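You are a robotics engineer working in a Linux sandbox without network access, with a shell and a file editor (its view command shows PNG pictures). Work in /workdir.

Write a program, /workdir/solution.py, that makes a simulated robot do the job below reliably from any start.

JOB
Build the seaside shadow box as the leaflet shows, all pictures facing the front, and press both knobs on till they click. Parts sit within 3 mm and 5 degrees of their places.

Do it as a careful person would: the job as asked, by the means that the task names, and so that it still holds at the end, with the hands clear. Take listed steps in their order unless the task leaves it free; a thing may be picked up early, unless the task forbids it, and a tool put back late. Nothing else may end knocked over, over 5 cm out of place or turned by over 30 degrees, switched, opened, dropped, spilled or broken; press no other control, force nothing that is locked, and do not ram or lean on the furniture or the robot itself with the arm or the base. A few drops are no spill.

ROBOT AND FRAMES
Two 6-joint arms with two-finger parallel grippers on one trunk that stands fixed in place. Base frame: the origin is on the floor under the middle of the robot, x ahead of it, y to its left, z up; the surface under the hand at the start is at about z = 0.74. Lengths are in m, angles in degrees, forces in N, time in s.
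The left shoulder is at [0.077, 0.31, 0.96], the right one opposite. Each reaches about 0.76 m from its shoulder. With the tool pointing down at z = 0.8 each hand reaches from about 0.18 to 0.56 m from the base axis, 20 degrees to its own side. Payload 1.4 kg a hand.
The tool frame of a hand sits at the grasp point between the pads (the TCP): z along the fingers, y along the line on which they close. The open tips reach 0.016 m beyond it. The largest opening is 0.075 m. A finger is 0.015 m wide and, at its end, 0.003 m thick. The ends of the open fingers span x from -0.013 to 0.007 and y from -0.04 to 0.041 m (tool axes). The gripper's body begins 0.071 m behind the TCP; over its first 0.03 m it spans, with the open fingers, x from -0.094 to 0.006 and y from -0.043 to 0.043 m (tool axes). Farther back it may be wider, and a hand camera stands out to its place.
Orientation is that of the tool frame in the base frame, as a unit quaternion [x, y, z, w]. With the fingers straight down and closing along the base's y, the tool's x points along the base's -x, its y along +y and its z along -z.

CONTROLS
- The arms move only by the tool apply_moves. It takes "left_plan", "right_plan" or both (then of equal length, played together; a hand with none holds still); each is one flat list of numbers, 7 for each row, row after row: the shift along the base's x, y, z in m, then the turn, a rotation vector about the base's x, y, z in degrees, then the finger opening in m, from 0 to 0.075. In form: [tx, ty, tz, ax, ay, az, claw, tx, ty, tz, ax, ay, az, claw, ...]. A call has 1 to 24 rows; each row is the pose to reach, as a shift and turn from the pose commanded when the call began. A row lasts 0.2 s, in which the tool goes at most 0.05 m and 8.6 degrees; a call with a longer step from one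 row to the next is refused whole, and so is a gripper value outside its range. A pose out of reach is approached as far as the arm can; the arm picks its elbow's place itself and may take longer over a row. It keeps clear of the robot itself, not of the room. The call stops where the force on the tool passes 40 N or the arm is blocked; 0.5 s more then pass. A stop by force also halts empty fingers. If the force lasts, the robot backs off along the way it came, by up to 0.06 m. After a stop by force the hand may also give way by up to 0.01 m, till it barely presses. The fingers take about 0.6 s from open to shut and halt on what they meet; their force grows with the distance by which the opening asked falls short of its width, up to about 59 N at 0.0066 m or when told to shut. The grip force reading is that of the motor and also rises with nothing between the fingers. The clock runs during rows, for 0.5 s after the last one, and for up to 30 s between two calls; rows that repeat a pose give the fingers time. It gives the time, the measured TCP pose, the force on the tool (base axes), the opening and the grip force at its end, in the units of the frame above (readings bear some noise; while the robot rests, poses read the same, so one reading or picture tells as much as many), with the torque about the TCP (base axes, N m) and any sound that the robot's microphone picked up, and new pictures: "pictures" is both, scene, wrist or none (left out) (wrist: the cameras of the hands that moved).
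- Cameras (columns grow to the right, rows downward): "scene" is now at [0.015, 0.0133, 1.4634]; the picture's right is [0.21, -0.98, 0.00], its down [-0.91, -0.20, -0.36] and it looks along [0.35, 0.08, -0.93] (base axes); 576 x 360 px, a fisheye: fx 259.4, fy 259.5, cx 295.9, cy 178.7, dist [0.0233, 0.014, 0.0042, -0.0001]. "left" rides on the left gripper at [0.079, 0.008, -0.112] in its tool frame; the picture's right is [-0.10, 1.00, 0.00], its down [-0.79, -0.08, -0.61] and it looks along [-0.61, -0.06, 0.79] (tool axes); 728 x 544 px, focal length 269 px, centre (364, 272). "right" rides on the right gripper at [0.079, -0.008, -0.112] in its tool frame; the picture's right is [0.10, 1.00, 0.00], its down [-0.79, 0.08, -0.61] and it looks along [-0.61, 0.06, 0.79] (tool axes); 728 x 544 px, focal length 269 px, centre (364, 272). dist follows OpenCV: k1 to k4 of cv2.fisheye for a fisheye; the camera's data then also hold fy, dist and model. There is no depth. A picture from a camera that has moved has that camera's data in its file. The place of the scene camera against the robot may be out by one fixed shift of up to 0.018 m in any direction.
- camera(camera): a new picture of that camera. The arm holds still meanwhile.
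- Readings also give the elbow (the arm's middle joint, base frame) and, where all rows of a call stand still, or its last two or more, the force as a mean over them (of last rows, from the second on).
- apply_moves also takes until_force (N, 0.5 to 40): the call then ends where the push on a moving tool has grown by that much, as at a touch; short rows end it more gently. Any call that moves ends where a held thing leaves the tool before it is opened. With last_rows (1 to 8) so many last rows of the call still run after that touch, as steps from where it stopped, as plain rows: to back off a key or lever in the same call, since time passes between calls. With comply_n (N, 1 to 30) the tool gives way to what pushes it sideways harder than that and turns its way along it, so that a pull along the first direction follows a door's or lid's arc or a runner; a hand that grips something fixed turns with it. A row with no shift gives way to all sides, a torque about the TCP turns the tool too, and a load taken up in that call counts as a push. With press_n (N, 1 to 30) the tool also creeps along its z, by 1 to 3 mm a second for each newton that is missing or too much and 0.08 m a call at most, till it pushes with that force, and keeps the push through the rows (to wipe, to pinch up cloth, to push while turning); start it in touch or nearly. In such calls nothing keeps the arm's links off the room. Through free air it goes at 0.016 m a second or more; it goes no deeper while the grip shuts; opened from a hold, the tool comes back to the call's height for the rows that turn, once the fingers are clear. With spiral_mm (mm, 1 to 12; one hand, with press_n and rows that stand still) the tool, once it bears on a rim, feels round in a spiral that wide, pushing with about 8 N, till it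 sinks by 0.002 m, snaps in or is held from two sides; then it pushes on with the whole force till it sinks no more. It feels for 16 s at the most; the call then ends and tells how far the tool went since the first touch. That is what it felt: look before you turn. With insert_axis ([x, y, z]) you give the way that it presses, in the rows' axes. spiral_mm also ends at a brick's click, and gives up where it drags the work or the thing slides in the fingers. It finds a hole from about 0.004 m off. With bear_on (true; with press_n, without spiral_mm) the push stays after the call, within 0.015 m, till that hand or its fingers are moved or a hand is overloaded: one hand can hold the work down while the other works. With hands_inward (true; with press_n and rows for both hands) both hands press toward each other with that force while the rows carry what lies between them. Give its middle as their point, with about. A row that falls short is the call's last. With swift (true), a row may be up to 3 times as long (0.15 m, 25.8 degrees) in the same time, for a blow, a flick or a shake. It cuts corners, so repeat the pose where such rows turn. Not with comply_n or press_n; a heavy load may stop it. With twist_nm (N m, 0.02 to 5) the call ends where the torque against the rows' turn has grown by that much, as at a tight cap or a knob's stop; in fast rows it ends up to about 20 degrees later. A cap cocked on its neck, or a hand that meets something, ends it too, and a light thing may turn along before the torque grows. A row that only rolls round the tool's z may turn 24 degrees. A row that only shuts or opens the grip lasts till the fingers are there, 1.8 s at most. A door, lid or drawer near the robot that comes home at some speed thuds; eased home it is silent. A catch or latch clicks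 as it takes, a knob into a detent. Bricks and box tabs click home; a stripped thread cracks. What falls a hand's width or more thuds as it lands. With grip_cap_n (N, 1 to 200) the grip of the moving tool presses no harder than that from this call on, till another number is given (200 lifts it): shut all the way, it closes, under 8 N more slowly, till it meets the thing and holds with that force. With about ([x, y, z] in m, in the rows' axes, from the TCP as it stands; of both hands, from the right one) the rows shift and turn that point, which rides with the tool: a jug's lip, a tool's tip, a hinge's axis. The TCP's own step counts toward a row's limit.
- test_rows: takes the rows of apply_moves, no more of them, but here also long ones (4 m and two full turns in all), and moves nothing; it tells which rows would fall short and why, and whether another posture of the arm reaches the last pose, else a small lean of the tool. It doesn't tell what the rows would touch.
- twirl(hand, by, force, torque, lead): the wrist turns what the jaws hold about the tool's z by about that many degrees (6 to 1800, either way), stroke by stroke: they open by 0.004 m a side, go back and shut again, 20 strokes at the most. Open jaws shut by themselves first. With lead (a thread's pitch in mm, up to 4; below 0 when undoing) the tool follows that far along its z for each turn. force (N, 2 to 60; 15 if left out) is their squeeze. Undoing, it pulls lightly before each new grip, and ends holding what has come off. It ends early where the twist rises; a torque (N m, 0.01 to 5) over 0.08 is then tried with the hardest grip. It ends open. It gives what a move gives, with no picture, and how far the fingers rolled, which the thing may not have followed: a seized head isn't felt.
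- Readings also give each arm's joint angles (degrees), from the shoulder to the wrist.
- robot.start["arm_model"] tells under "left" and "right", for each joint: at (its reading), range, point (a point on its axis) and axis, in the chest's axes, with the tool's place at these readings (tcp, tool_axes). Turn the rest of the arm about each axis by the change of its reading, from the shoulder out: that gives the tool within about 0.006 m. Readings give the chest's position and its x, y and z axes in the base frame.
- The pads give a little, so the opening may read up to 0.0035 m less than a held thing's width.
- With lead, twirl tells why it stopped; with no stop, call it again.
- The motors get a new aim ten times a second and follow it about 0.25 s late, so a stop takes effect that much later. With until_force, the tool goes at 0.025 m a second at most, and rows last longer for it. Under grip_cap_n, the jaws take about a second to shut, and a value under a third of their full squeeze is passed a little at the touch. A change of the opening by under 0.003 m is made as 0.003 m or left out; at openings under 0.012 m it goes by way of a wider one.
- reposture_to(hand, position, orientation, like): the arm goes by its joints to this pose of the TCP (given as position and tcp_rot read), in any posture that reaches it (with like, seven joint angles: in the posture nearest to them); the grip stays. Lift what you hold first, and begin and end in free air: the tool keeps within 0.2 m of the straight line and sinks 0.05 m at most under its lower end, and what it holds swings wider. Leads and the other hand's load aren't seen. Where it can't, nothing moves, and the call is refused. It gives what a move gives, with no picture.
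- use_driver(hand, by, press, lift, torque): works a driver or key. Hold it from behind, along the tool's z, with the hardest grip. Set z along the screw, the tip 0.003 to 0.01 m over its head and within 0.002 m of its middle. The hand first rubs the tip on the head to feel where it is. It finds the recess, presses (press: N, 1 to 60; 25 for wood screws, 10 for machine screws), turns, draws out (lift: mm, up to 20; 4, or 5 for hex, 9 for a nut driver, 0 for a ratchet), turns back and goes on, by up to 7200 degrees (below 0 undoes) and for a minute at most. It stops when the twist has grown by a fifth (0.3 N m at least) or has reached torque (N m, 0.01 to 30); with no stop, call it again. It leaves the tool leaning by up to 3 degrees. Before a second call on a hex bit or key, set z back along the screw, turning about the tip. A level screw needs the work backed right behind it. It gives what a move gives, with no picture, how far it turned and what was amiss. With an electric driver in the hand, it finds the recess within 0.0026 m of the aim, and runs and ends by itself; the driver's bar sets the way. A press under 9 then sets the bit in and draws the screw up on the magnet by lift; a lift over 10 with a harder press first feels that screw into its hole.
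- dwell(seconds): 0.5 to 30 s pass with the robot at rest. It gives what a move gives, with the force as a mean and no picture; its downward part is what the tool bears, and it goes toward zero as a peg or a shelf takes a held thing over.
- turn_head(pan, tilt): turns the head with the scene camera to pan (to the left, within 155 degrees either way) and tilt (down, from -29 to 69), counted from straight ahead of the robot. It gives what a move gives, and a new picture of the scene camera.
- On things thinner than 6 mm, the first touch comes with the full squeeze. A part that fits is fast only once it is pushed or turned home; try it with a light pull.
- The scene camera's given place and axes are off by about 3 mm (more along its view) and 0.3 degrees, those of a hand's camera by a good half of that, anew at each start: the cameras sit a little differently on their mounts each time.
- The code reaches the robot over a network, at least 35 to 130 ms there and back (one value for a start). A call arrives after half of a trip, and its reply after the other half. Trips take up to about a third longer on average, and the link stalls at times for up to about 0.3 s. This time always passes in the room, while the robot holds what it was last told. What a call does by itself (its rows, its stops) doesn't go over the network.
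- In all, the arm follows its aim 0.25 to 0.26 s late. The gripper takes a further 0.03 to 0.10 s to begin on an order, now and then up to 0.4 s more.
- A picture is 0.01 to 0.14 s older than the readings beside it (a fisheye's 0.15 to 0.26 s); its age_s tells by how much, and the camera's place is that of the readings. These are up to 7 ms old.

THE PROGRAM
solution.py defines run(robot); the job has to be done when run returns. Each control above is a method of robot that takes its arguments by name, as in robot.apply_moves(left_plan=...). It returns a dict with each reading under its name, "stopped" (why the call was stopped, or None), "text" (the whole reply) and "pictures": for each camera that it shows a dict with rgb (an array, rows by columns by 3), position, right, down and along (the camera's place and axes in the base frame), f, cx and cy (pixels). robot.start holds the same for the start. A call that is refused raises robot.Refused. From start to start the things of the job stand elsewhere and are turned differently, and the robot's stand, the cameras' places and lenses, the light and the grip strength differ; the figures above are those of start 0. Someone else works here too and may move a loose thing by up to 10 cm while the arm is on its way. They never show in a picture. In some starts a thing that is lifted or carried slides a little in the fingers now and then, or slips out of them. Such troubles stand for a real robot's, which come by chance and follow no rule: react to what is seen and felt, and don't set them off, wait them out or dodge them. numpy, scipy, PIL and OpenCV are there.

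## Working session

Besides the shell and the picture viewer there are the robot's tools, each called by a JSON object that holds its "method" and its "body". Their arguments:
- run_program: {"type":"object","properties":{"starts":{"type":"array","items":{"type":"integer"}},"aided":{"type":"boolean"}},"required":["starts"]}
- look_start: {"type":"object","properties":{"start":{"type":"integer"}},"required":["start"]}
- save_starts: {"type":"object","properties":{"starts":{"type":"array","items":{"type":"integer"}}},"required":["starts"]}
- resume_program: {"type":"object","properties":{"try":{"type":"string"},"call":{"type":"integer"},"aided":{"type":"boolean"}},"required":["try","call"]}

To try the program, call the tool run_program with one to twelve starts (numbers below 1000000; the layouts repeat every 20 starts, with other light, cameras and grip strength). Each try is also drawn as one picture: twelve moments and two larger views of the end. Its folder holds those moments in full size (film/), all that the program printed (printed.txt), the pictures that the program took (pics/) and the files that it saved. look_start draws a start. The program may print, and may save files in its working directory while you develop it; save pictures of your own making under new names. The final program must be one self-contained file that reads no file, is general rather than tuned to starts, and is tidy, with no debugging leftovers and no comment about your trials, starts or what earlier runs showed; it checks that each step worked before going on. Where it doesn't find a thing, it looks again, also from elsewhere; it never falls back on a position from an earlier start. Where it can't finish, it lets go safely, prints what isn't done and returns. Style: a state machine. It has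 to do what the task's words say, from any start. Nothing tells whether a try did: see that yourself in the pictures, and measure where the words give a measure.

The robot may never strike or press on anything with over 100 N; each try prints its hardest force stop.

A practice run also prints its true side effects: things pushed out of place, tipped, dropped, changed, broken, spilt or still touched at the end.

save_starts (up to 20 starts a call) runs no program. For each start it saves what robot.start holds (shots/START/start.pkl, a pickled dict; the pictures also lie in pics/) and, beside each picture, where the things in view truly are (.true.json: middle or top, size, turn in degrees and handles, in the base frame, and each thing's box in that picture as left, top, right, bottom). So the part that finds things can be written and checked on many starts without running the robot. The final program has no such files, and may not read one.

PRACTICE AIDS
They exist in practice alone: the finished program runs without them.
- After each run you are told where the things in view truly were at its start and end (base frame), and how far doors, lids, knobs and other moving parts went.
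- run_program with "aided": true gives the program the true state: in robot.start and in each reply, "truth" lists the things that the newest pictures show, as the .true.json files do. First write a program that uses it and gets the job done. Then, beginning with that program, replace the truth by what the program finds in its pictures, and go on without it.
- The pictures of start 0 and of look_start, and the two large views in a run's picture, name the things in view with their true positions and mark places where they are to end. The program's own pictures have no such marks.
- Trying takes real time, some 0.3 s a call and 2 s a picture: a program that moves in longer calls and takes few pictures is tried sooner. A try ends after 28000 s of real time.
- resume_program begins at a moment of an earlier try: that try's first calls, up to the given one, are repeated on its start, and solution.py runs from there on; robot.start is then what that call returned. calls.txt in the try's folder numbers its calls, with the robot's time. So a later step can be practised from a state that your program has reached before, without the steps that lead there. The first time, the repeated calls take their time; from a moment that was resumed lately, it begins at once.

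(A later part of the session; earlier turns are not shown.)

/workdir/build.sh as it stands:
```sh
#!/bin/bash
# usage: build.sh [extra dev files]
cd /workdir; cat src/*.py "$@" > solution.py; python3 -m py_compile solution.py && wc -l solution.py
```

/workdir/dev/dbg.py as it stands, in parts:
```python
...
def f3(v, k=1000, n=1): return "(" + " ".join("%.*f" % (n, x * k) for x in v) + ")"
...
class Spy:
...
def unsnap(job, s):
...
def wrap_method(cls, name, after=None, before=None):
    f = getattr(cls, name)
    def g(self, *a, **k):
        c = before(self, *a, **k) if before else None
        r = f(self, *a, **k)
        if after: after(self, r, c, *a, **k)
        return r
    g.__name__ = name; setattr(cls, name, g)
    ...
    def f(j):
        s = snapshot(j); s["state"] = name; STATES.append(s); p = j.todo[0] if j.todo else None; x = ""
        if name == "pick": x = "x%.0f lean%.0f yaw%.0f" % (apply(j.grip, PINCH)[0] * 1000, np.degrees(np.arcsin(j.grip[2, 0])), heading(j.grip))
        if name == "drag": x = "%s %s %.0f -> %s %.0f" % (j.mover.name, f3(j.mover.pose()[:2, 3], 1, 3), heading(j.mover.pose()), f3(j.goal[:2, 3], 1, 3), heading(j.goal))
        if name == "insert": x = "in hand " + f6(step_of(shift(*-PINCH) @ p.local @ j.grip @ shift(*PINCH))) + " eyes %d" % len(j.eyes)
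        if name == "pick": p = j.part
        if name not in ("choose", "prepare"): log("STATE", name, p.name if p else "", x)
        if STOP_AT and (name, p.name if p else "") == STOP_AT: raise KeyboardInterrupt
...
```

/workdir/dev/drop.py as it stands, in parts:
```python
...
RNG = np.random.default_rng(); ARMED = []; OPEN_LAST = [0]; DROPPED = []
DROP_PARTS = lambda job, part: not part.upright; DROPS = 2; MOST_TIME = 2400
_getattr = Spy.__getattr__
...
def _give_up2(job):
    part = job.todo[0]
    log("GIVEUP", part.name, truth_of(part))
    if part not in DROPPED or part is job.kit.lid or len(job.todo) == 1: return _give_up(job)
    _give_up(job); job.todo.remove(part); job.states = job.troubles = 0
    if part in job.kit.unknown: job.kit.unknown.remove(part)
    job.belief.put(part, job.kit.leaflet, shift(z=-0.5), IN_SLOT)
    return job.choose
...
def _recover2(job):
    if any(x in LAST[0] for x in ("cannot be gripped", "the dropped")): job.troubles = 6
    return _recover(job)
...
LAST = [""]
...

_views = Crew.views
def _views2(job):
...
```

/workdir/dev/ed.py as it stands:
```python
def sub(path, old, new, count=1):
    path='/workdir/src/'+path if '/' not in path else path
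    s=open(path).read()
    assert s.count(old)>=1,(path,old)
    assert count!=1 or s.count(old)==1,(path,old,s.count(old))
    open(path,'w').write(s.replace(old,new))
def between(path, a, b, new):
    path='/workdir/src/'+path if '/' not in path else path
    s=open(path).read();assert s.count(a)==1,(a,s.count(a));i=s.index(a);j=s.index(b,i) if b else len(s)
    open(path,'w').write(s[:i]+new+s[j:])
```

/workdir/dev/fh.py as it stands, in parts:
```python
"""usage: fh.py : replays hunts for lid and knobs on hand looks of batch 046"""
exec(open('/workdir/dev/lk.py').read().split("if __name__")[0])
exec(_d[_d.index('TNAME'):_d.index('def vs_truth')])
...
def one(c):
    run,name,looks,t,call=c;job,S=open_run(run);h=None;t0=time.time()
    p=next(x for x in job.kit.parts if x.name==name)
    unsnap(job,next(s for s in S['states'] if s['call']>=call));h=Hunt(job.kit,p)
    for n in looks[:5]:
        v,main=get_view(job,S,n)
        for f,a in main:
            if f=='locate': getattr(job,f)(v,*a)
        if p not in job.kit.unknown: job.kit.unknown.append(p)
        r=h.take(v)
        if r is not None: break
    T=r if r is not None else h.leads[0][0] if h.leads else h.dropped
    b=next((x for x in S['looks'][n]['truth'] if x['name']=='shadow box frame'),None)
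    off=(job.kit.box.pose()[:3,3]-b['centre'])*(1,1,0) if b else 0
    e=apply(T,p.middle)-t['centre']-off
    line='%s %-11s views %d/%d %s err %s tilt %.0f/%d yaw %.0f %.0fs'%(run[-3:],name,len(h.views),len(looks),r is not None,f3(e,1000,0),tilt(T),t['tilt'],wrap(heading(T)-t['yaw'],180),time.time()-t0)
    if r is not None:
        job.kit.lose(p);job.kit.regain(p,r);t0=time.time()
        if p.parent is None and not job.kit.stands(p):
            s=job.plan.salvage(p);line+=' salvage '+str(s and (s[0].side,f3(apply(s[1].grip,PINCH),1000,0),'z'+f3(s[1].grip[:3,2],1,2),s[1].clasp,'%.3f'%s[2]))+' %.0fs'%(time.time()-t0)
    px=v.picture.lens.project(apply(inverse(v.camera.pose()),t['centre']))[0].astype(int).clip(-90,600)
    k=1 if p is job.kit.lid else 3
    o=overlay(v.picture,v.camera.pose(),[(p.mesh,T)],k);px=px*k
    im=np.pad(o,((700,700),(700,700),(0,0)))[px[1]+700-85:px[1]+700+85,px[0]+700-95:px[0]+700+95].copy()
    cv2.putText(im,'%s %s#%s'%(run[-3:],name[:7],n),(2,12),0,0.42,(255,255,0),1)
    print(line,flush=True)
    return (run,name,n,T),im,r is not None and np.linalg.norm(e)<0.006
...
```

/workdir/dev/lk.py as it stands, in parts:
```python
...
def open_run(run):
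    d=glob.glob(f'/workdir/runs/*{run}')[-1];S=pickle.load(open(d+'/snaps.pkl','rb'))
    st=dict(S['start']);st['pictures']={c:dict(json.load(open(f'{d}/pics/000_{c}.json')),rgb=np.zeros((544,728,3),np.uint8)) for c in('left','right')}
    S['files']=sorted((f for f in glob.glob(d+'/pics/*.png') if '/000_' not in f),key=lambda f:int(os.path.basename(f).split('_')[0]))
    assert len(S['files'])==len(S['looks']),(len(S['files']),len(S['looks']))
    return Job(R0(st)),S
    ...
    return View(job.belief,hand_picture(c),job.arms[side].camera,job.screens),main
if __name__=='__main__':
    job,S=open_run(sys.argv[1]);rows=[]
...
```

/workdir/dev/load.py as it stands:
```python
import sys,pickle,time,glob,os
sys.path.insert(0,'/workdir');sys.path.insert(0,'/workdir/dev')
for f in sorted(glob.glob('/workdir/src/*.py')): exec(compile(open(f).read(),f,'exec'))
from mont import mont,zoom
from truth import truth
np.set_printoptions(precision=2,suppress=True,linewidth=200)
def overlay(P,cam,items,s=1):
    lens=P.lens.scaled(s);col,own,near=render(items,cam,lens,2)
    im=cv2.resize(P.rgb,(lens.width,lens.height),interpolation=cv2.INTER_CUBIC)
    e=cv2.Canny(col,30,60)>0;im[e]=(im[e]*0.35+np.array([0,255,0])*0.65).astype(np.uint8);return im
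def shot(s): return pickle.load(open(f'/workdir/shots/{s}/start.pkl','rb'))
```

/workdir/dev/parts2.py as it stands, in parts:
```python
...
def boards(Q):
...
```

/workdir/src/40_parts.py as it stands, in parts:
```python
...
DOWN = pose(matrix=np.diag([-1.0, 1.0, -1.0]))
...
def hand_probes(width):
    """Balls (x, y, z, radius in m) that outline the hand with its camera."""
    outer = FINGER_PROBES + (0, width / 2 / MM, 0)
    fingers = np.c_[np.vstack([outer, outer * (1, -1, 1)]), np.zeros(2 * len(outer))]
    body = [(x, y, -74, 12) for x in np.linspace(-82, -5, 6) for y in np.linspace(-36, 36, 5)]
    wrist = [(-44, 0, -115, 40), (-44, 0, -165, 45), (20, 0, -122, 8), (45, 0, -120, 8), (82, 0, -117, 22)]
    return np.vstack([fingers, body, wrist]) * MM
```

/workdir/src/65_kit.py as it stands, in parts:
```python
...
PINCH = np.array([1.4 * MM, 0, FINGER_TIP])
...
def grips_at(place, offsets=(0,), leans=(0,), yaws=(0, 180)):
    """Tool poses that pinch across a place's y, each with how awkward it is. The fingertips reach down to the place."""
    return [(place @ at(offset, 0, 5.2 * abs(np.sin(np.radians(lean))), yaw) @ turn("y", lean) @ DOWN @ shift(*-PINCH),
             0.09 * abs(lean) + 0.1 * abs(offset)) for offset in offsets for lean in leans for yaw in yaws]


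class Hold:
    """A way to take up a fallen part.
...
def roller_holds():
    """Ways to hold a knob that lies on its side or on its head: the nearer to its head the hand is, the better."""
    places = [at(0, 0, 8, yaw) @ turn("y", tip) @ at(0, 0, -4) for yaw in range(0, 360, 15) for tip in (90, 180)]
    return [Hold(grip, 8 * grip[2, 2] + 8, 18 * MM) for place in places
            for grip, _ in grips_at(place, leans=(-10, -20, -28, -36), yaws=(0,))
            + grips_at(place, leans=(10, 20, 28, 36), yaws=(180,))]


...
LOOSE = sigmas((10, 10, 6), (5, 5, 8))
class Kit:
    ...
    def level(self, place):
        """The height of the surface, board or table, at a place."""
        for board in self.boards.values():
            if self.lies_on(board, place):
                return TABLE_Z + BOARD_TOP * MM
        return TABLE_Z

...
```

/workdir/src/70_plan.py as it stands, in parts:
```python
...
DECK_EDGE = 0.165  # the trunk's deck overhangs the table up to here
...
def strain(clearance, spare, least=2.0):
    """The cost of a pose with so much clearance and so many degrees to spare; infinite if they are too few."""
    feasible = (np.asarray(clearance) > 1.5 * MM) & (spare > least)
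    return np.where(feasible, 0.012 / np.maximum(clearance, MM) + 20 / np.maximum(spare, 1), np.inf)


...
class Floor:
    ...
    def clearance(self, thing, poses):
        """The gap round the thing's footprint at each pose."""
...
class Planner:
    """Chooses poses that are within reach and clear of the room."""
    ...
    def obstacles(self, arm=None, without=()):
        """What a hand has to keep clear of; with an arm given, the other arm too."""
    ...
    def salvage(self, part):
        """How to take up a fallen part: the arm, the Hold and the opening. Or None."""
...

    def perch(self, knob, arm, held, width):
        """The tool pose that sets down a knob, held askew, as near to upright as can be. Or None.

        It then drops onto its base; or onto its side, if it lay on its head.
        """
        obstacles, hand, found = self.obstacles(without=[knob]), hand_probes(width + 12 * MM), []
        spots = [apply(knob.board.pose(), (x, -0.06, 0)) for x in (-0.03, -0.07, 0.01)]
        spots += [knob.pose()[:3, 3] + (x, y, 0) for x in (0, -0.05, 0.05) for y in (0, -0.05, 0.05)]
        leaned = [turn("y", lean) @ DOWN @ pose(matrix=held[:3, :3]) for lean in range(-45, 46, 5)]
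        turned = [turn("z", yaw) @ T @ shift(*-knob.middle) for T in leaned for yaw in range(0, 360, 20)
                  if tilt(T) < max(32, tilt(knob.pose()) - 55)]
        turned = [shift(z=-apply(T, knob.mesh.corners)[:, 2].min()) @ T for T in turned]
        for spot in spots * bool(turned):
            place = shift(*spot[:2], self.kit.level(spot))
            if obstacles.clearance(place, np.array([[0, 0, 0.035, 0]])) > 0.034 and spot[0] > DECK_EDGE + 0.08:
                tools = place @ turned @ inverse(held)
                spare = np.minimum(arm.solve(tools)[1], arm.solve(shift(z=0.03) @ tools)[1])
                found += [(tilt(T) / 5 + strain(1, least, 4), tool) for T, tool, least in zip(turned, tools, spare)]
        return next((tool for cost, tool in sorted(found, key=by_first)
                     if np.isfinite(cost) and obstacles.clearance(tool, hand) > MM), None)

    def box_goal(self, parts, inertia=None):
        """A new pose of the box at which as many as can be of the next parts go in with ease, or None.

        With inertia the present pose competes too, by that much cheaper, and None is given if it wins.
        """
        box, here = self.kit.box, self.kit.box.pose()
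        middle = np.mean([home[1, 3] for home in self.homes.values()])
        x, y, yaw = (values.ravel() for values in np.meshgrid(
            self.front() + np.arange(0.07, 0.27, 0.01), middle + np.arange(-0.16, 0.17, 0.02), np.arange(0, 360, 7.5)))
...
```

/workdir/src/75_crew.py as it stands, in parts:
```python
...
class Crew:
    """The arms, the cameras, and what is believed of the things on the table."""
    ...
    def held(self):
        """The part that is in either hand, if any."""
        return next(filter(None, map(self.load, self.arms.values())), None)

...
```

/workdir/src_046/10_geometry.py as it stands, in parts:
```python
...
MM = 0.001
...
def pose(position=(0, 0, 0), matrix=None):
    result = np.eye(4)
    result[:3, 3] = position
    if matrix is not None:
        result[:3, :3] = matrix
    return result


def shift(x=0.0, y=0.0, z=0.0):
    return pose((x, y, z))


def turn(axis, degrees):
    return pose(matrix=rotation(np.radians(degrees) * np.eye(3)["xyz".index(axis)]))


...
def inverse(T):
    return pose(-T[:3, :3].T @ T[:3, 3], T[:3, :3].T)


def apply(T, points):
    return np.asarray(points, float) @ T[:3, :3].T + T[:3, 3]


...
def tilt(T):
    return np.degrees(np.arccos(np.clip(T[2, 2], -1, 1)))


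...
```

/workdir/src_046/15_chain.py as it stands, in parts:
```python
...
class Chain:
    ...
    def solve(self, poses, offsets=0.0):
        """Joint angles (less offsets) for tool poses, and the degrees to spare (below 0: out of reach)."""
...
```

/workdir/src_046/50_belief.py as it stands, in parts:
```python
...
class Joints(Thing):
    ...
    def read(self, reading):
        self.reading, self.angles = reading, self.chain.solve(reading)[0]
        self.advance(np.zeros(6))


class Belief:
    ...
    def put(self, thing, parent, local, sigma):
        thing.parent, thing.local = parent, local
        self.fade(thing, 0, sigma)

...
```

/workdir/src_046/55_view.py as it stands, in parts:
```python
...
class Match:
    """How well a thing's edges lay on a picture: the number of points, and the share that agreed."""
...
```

```bash
cd /workdir && OMP_NUM_THREADS=1 OPENBLAS_NUM_THREADS=1 timeout 570 python3 dev/fh.py 046 232:back,238:back,231:front,235:front,235:back; grep -h "DROP\|FELL" runs/046_start238/log.txt | cut -c1-200 | tail -12; grep -n -A14 "^ 646 .* DROP" runs/046_start232/log.txt | cut -c1-200
```

```text
7
231 front knob  views 2/2 False err (339 114 3) tilt 90/90 yaw 89 3s
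231 front knob  views 2/2 True err (1 -1 0) tilt 89/90 yaw 0 4s salvage None 1s
232 back knob   views 2/2 True err (3 -2 -3) tilt 2/0 yaw 16 3s
232 back knob   views 2/3 True err (-20 45 -3) tilt 0/0 yaw 66 3s
235 front knob  views 2/2 False err (-124 149 110) tilt 0/0 yaw -23 2s
235 back knob   views 2/2 False err (340 -181 -108) tilt 90/90 yaw -29 5s
238 back knob   views 2/3 True err (117 -44 -2) tilt 1/90 yaw -19 4s
2 7
 440  769 DROP top frame share 0.22 (0.288 -0.325 0.843)
 445  774 FELL top frame {'name': 'top frame', 'centre': [0.288, -0.324, 0.767], 'size': [0.176, 0.124, 0.028], 'yaw': -166.0, 'tilt': 5, 'foot_top_z': [0.747, 0.786]}
 456  789 DROP top frame share 0.66 (0.372 -0.175 0.889)
 462  794 FELL top frame {'name': 'top frame', 'centre': [0.369, -0.205, 0.765], 'size': [0.176, 0.124, 0.028], 'yaw': -175.0, 'tilt': 10, 'foot_top_z': [0.74, 0.789]}
 497  844 DROP front knob share 0.22 (0.347 -0.425 0.808)
 503  850 FELL front knob {'name': 'corner knob', 'centre': [0.344, -0.452, 0.756], 'size': [0.018, 0.018, 0.017], 'yaw': 111.0, 'tilt': 0, 'foot_top_z': [0.747, 0.764]}
 513  863 DROP front knob share 0.22 (0.352 -0.398 0.809)
 518  867 FELL front knob {'name': 'corner knob', 'centre': [0.342, -0.369, 0.757], 'size': [0.018, 0.018, 0.017], 'yaw': -154.0, 'tilt': 90, 'foot_top_z': [0.744, 0.769]}
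 605  957 DROP back knob share 0.30 (0.476 -0.384 0.819)
 611  962 FELL back knob {'name': 'corner knob', 'centre': [0.34, -0.374, 0.757], 'size': [0.018, 0.018, 0.017], 'yaw': 32.0, 'tilt': 90, 'foot_top_z': [0.746, 0.767]}
 624  982 DROP back knob share 0.24 (0.485 -0.366 0.806)
 630  987 FELL back knob {'name': 'corner knob', 'centre': [0.34, -0.374, 0.757], 'size': [0.018, 0.018, 0.017], 'yaw': 32.0, 'tilt': 90, 'foot_top_z': [0.746, 0.767]}
826: 646 1103 DROP back knob share 0.10 (0.385 -0.305 0.795)
827- 646 1103 TROUBLE injected drop
828- 646 1103 STATE recover back knob 
829- 647 1103   jaws 28.1 (0.0 0.0 0.0)(0.0 0.0 -0.0) F(-0.3 -0.1 -0.2) T(0.01 0.01 -0.01)
830- 648 1104   jaws 0.0 (-0.5 0.1 -0.4)(-0.0 -0.2 -0.1) F(0.8 -0.4 -1.3) T(0.01 -0.01 -0.01)
831- 649 1105   jaws 12.0 (-0.1 0.1 -1.2)(0.0 0.2 0.1) F(-0.6 -0.4 -1.1) T(-0.02 -0.01 0.02)
832- 649 1105 STATE survey back knob 
833- 650 1107   reach right (0.186 -0.480 0.990) (-1.5 -1.4 1.7)(-0.1 -0.1 0.1) q (-55 -1 104 78 90 2) off (0.2 0.1 0.2 -0.8 0.0 -1.5) w12.0
834- 651 1108 FELL back knob {'name': 'corner knob', 'centre': [0.384, -0.306, 0.756], 'size': [0.018, 0.018, 0.017], 'yaw': -67.0, 'tilt': 0, 'foot_top_z': [0.747, 0.764]}
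835- 651 1108   seek back knob True (0.384 -0.307 0.747) -0 err(0 -1 -1) y67.0 t0/0
836- 651 1109 STATE pick back knob x0 lean0 yaw150
837- 653 1112   reach right (0.386 -0.307 0.796) (-0.2 -0.4 0.5)(-0.2 -0.2 0.2) q (-5 33 107 41 90 27) off (0.2 0.1 0.2 -0.8 0.0 -1.5) w42.0
838- 654 1113   look#154R panel board  500:0.88:0.88 d3.7 (-1.4 -0.0 -0.9)(-0.2 0.2 0.0) err(1 0 -1) y-0.1 t0/0 
839- 654 1113   seek back knob True (0.362 -0.260 0.747) 0 err(0 0 -0) y66.0 t0/0
840- 654 1113     spot back knob 177:1.00 d2.2 (-22.3 46.5 -0.0)(0.0 -0.1 0.0) err(0 0 -1) y66.0 t0/0 => (129.7 -120.5 -102.6)(-0.0 0.1 45.4)
```

View /workdir/v/a.png

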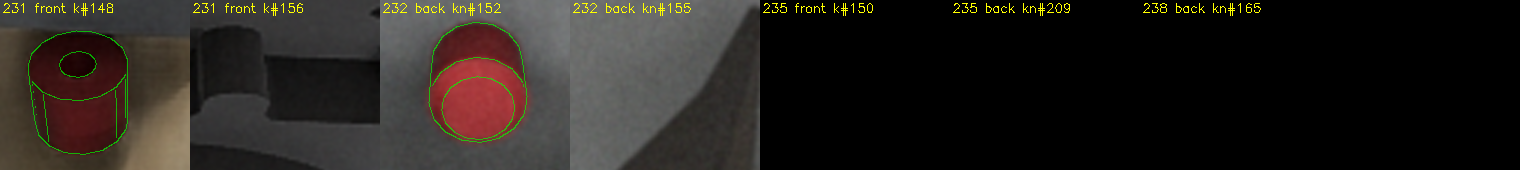

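```bash
cd /workdir && cat > /tmp/t.py <<'EOF'
exec(open('/workdir/dev/lk.py').read().split("if __name__")[0])
job,S=open_run('046_start231');kit=job.kit;p=kit.knobs[0]
unsnap(job,S['looks'][148]);pl=job.plan
print(kit.box.pose()[:3,3],kit.boards['right'].pose()[:3,3])
import time
rng=np.random.default_rng(0)
for k in range(40):
    x,y=(0.421,-0.195) if k<8 else rng.uniform((0.25,-0.45),(0.52,0.0));yaw=k*45 if k<8 else rng.uniform(0,360)
    lv=kit.level((x,y,0));tip=90 if k<32 else 180
    T=shift(x,y,lv+0.009)@turn('z',yaw)@turn('x',tip)@shift(*-p.middle)
    if pl.obstacles(without=[p]).clearance(T,np.array([[0,0,0.008,0.009]]))<-0.001: continue
    job.belief.put(p,None,T,LOOSE);n=[0];f=Planner.perch
    def mm(*a): n[0]+=1;return f(pl,*a)
    pl.perch=mm;t0=time.time();s=pl.salvage(p)
    r=s and f(pl,p,s[0],inverse(s[1].grip),0.018)
    print('%.3f %.3f yaw%4.0f tip%d'%(x,y,yaw,tip),'perches',n[0],s and (s[0].side,f3(apply(s[1].grip,PINCH),1000,0),'z'+f3(s[1].grip[:3,2],1,2),'%.3f'%s[2],f3(r[:3,3],1,3),'tilt %.0f'%tilt(r@inverse(s[1].grip))),'%.1fs'%(time.time()-t0))
EOF
python3 /tmp/t.py
```

```text
[ 0.38 -0.03  0.74] [ 0.44 -0.35  0.74]
0.421 -0.195 yaw   0 tip90 perches 1 ('right', '(-0 -1 8)', 'z(-0.00 -0.81 -0.59)', '0.038', '(0.378 -0.367 0.769)', 'tilt 19') 0.9s
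0.421 -0.195 yaw  45 tip90 perches 2 ('right', '(-1 -2 8)', 'z(-0.24 -0.91 -0.34)', '0.032', '(0.464 -0.147 0.762)', 'tilt 25') 0.2s
0.421 -0.195 yaw  90 tip90 perches 1 None 0.2s
0.421 -0.195 yaw 135 tip90 perches 1 ('right', '(-1 -2 8)', 'z(-0.24 -0.91 -0.34)', '0.032', '(0.464 -0.159 0.762)', 'tilt 25') 0.2s
0.421 -0.195 yaw 180 tip90 perches 2 None 0.2s
0.421 -0.195 yaw 225 tip90 perches 1 ('right', '(-0 -2 8)', 'z(-0.23 -0.85 -0.47)', '0.027', '(0.378 -0.367 0.770)', 'tilt 27') 0.4s
0.421 -0.195 yaw 270 tip90 perches 3 None 0.4s
0.421 -0.195 yaw 315 tip90 perches 1 ('right', '(0 -1 8)', 'z(0.21 -0.78 -0.59)', '0.032', '(0.378 -0.367 0.769)', 'tilt 19') 0.3s
0.422 -0.329 yaw  15 tip90 perches 1 ('right', '(-0 -1 8)', 'z(0.00 -0.81 -0.59)', '0.038', '(0.463 -0.376 0.768)', 'tilt 9') 0.2s
0.254 -0.084 yaw 329 tip90 perches 0 None 0.1s
0.414 -0.122 yaw 196 tip90 perches 0 None 0.1s
0.502 -0.083 yaw   1 tip90 perches 1 ('right', '(-0 -1 8)', 'z(-0.00 -0.81 -0.59)', '0.038', '(0.378 -0.367 0.769)', 'tilt 19') 0.5s
0.481 -0.435 yaw 263 tip90 perches 1 ('right', '(-0 -1 8)', 'z(-0.00 -0.81 -0.59)', '0.038', '(0.378 -0.367 0.769)', 'tilt 19') 0.2s
0.331 -0.260 yaw  10 tip90 perches 1 ('right', '(-0 -1 8)', 'z(0.00 -0.81 -0.59)', '0.038', '(0.378 -0.348 0.768)', 'tilt 9') 0.3s
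0.284 -0.148 yaw 233 tip90 perches 4 ('right', '(1 -2 8)', 'z(0.24 -0.91 -0.34)', '0.032', '(0.378 -0.349 0.769)', 'tilt 25') 0.3s
0.416 -0.277 yaw 359 tip90 perches 1 ('right', '(-0 -2 8)', 'z(0.00 -0.88 -0.47)', '0.038', '(0.462 -0.327 0.769)', 'tilt 17') 0.3s
0.515 -0.142 yaw 234 tip90 perches 2 None 0.2s
0.436 -0.275 yaw  49 tip90 perches 1 ('right', '(-0 -2 8)', 'z(-0.00 -0.94 -0.34)', '0.038', '(0.425 -0.327 0.769)', 'tilt 25') 0.2s
0.445 -0.214 yaw 112 tip90 perches 9 None 0.2s
0.347 -0.193 yaw 116 tip90 perches 1 ('right', '(-0 -2 8)', 'z(0.00 -0.88 -0.47)', '0.027', '(0.378 -0.349 0.769)', 'tilt 17') 0.2s
0.410 -0.298 yaw 141 tip90 perches 1 ('right', '(-0 -2 8)', 'z(0.00 -0.88 -0.47)', '0.038', '(0.451 -0.312 0.769)', 'tilt 17') 0.3s
0.273 -0.075 yaw 283 tip90 perches 0 None 0.1s
0.341 -0.382 yaw 162 tip90 perches 1 ('right', '(-0 -1 8)', 'z(0.00 -0.81 -0.59)', '0.038', '(0.381 -0.447 0.768)', 'tilt 9') 0.2s
0.465 -0.346 yaw  19 tip90 perches 1 ('right', '(0 -2 8)', 'z(0.23 -0.85 -0.47)', '0.032', '(0.458 -0.280 0.769)', 'tilt 17') 0.2s
0.359 -0.361 yaw  33 tip90 perches 1 ('right', '(-0 -2 8)', 'z(-0.00 -0.94 -0.34)', '0.038', '(0.400 -0.361 0.769)', 'tilt 25') 0.1s
0.407 -0.316 yaw 242 tip90 perches 1 ('right', '(-0 -1 8)', 'z(-0.00 -0.81 -0.59)', '0.038', '(0.462 -0.259 0.768)', 'tilt 14') 0.3s
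0.278 -0.167 yaw 334 tip90 perches 1 ('right', '(-0 -2 8)', 'z(-0.00 -0.88 -0.47)', '0.038', '(0.378 -0.367 0.770)', 'tilt 27') 0.4s
0.365 -0.171 yaw 358 tip180 perches 1 ('right', '(0 0 9)', 'z(-0.00 -0.59 0.81)', '0.038', '(0.309 -0.211 0.768)', 'tilt 104') 0.7s
0.384 -0.212 yaw 283 tip180 perches 1 ('right', '(0 0 9)', 'z(-0.51 -0.29 0.81)', '0.038', '(0.326 -0.205 0.768)', 'tilt 104') 0.9s
0.500 -0.014 yaw   5 tip180 perches 1 ('right', '(0 0 9)', 'z(-0.15 -0.57 0.81)', '0.038', '(0.545 -0.023 0.762)', 'tilt 99') 0.3s
```

```bash
cd /workdir && cat > /tmp/e3.py <<'EOF'
exec(open('/workdir/dev/ed.py').read())
between('70_plan.py','    def perch(self','    def box_goal(','''    def perch(self, knob, arm, held, width):
        """The tool pose that sets down a knob, held askew, in an open place and as near to upright as can be. Or None.

        Should it drop onto its side there, it can at least be had in a better hold next time.
        """
        obstacles, hand, found = self.obstacles(without=[knob]), hand_probes(width + 12 * MM), []
        spots = [apply(knob.board.pose(), (x, -0.06, 0)) for x in (-0.03, -0.06, 0)]
        spots += [knob.pose()[:3, 3] + (x, y, 0) for x in (0, -0.06, 0.06) for y in (0, -0.06, 0.06)]
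        turned = [turn("z", yaw) @ turn("y", lean) @ DOWN @ pose(matrix=held[:3, :3]) @ shift(*-knob.middle)
                  for lean in range(-45, 46, 5) for yaw in range(0, 360, 20)]
        turned = [shift(z=-apply(T, knob.mesh.corners)[:, 2].min()) @ T for T in turned]
        for number, spot in enumerate(spots):
            place = shift(*spot[:2], self.kit.level(spot))
            if obstacles.clearance(place, np.array([[0, 0, 0.035, 0]])) > 0.034 and spot[0] > DECK_EDGE + 0.08:
                tools = place @ turned @ inverse(held)
                spare = np.minimum(arm.solve(tools)[1], arm.solve(shift(z=0.03) @ tools)[1])
                costs = np.array([tilt(T) for T in turned]) / 5 + strain(1, spare, 4) + 3 * (number > 2)
                found += [(cost, tool) for cost, tool in zip(costs, tools) if np.isfinite(cost)]
        return next((tool for _, tool in sorted(found, key=by_first) if obstacles.clearance(tool, hand) > MM), None)

''')
sub('65_kit.py','''    return [Hold(grip, 8 * grip[2, 2] + 8, 18 * MM) for place in places
            for grip, _ in grips_at(place, leans=(-10, -20, -28, -36), yaws=(0,))
            + grips_at(place, leans=(10, 20, 28, 36), yaws=(180,))]''','''    return [Hold(grip, 12 * grip[2, 2] + 12, 18 * MM) for place in places
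            for grip, _ in grips_at(place, leans=(0, 10, -10, 20, -20, 28, -28, 36, -36))]''')
EOF
python3 /tmp/e3.py; awk 'length>120' src/*.py; python3 /tmp/t.py
```

```text
[ 0.38 -0.03  0.74] [ 0.44 -0.35  0.74]
0.421 -0.195 yaw   0 tip90 perches 1 ('right', '(-0 -1 8)', 'z(-0.00 -0.81 -0.59)', '0.038', '(0.372 -0.279 0.768)', 'tilt 14') 1.2s
0.421 -0.195 yaw  45 tip90 perches 1 ('right', '(-1 -3 8)', 'z(-0.25 -0.95 -0.17)', '0.032', '(0.375 -0.355 0.769)', 'tilt 35') 0.6s
0.421 -0.195 yaw  90 tip90 perches 1 ('right', '(-1 -3 8)', 'z(-0.25 -0.95 -0.17)', '0.032', '(0.375 -0.355 0.769)', 'tilt 35') 0.6s
0.421 -0.195 yaw 135 tip90 perches 1 ('right', '(-1 -2 8)', 'z(-0.24 -0.91 -0.34)', '0.032', '(0.375 -0.355 0.769)', 'tilt 25') 0.5s
0.421 -0.195 yaw 180 tip90 perches 1 ('right', '(1 -3 8)', 'z(0.25 -0.95 -0.17)', '0.032', '(0.373 -0.280 0.768)', 'tilt 40') 0.6s
0.421 -0.195 yaw 225 tip90 perches 1 ('right', '(-0 -1 8)', 'z(-0.21 -0.78 -0.59)', '0.027', '(0.372 -0.279 0.768)', 'tilt 14') 0.5s
0.421 -0.195 yaw 270 tip90 perches 1 ('right', '(1 -2 8)', 'z(0.24 -0.91 -0.34)', '0.032', '(0.373 -0.279 0.769)', 'tilt 30') 0.5s
0.421 -0.195 yaw 315 tip90 perches 1 ('right', '(0 -1 8)', 'z(0.21 -0.78 -0.59)', '0.032', '(0.372 -0.279 0.768)', 'tilt 14') 0.6s
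0.422 -0.329 yaw  15 tip90 perches 1 ('right', '(-0 -1 8)', 'z(0.00 -0.81 -0.59)', '0.038', '(0.375 -0.356 0.768)', 'tilt 9') 0.6s
0.254 -0.084 yaw 329 tip90 perches 1 ('left', '(-0 -4 8)', 'z(-0.00 -1.00 -0.00)', '0.038', '(0.373 -0.281 0.768)', 'tilt 45') 0.4s
0.414 -0.122 yaw 196 tip90 perches 1 ('right', '(-0 -3 8)', 'z(-0.00 -0.98 0.17)', '0.038', '(0.381 -0.338 0.768)', 'tilt 65') 0.6s
0.502 -0.083 yaw   1 tip90 perches 1 ('right', '(-0 -1 8)', 'z(-0.00 -0.81 -0.59)', '0.038', '(0.372 -0.279 0.768)', 'tilt 14') 0.6s
0.481 -0.435 yaw 263 tip90 perches 1 ('right', '(-0 -1 8)', 'z(-0.00 -0.81 -0.59)', '0.038', '(0.372 -0.279 0.768)', 'tilt 14') 0.2s
0.331 -0.260 yaw  10 tip90 perches 1 ('right', '(-0 -1 8)', 'z(0.00 -0.81 -0.59)', '0.038', '(0.375 -0.356 0.768)', 'tilt 9') 0.9s
0.284 -0.148 yaw 233 tip90 perches 1 ('right', '(-0 -3 8)', 'z(-0.00 -0.98 -0.17)', '0.038', '(0.373 -0.280 0.768)', 'tilt 40') 0.7s
0.416 -0.277 yaw 359 tip90 perches 1 ('right', '(-0 -1 8)', 'z(-0.00 -0.81 -0.59)', '0.038', '(0.372 -0.279 0.768)', 'tilt 14') 0.8s
0.515 -0.142 yaw 234 tip90 perches 1 ('right', '(-1 -3 8)', 'z(-0.25 -0.95 -0.17)', '0.032', '(0.373 -0.280 0.768)', 'tilt 40') 0.5s
0.436 -0.275 yaw  49 tip90 perches 1 ('right', '(-0 -2 8)', 'z(-0.00 -0.94 -0.34)', '0.038', '(0.375 -0.355 0.769)', 'tilt 25') 0.6s
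0.445 -0.214 yaw 112 tip90 perches 1 ('right', '(-0 -3 8)', 'z(-0.00 -0.98 -0.17)', '0.038', '(0.375 -0.355 0.769)', 'tilt 35') 0.7s
0.347 -0.193 yaw 116 tip90 perches 1 ('right', '(-0 -2 8)', 'z(0.00 -0.88 -0.47)', '0.027', '(0.375 -0.356 0.769)', 'tilt 17') 0.6s
0.410 -0.298 yaw 141 tip90 perches 1 ('right', '(-0 -2 8)', 'z(0.00 -0.88 -0.47)', '0.038', '(0.375 -0.356 0.769)', 'tilt 17') 0.6s
0.273 -0.075 yaw 283 tip90 perches 1 ('left', '(-1 -4 8)', 'z(-0.26 -0.97 -0.00)', '0.032', '(0.373 -0.281 0.768)', 'tilt 45') 0.3s
0.341 -0.382 yaw 162 tip90 perches 1 ('right', '(-0 -1 8)', 'z(0.00 -0.81 -0.59)', '0.038', '(0.375 -0.356 0.768)', 'tilt 9') 0.4s
0.465 -0.346 yaw  19 tip90 perches 1 ('right', '(0 -2 8)', 'z(0.23 -0.85 -0.47)', '0.032', '(0.375 -0.356 0.769)', 'tilt 17') 0.5s
0.359 -0.361 yaw  33 tip90 perches 1 ('right', '(-0 -2 8)', 'z(0.00 -0.88 -0.47)', '0.038', '(0.375 -0.356 0.769)', 'tilt 17') 0.4s
0.407 -0.316 yaw 242 tip90 perches 1 ('right', '(-0 -1 8)', 'z(-0.00 -0.81 -0.59)', '0.038', '(0.372 -0.279 0.768)', 'tilt 14') 0.4s
0.278 -0.167 yaw 334 tip90 perches 1 ('right', '(-0 -1 8)', 'z(-0.00 -0.81 -0.59)', '0.038', '(0.372 -0.279 0.768)', 'tilt 14') 0.5s
0.365 -0.171 yaw 358 tip180 perches 1 ('right', '(0 0 9)', 'z(-0.00 -0.59 0.81)', '0.038', '(0.372 -0.278 0.768)', 'tilt 104') 1.6s
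0.384 -0.212 yaw 283 tip180 perches 1 ('left', '(1 -1 8)', 'z(0.57 -0.57 0.59)', '0.038', '(0.373 -0.212 0.767)', 'tilt 86') 2.0s
0.500 -0.014 yaw   5 tip180 perches 1 ('right', '(-0 -1 8)', 'z(-0.21 -0.78 0.59)', '0.038', '(0.381 -0.337 0.767)', 'tilt 91') 0.9s
```

```bash
cd /workdir && cat > /tmp/e4.py <<'EOF'
exec(open('/workdir/dev/ed.py').read())
D='/workdir/dev/drop.py'
sub(D,'DROPS = 2; MOST_TIME = 2400','DROPS = 3; MOST_TIME = 1700; SKIP = 7')
sub(D,'job.todo.remove(part); job.states','job.todo.remove(part); part.fallen = False; job.states')
sub(D,'if any(x in LAST[0] for x in ("cannot be gripped", "the dropped")): job.troubles = 6','if job.todo[0].upright and any(x in LAST[0] for x in ("cannot be gripped", "the dropped")): job.troubles = 6\n    if "injected" in LAST[0]: job.troubles, job.states = 1, 0')
between(D,'_views = Crew.views',None,'''wrap_method(Job, "__init__", lambda j, r, c, *a: j.todo.__delitem__(slice(SKIP)))
if SKIP: Crew.fit_lean = lambda j, v, c: Match()
''')
EOF
python3 /tmp/e4.py; ./build.sh dev/dbg.py dev/drop.py; cat dev/rs.sh
```

```text
3404 solution.py
#!/bin/bash
for d in runs/$1_start*; do echo "=== $d"; grep -E "DROP|FELL|RECOV|salvage|rummage (T|F)|TROUBLE|Traceback|STATE (hand_over|put_back|make_way)" $d/log.txt | grep -v injected | sed -e "s/'size.*'yaw'/'yaw'/" -e "s/'name': '[a-z ]*', //" -e "s/, 'box.*//" -e "s/'//g" | awk '/rummage False/{n++; next} /DROP/{printf "\n%s DROP %s %s:", $1, $4, $(NF-3); next} /FELL/{s=$0; sub(/.*centre: /,"",s); printf " fell %s", s; next} /rummage True/{s=$0; sub(/.*err/,"err",s); printf " [%d views %s]", n+1, s; n=0; next} /salvage/{s=$0; sub(/.*salvage/,"",s); printf "\n    %s salv%s", $1, s; next} /RECOV/{printf " RECOVERED"; next} {$2=""; printf " |%s", substr($0,1,60)}'; echo; done
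```

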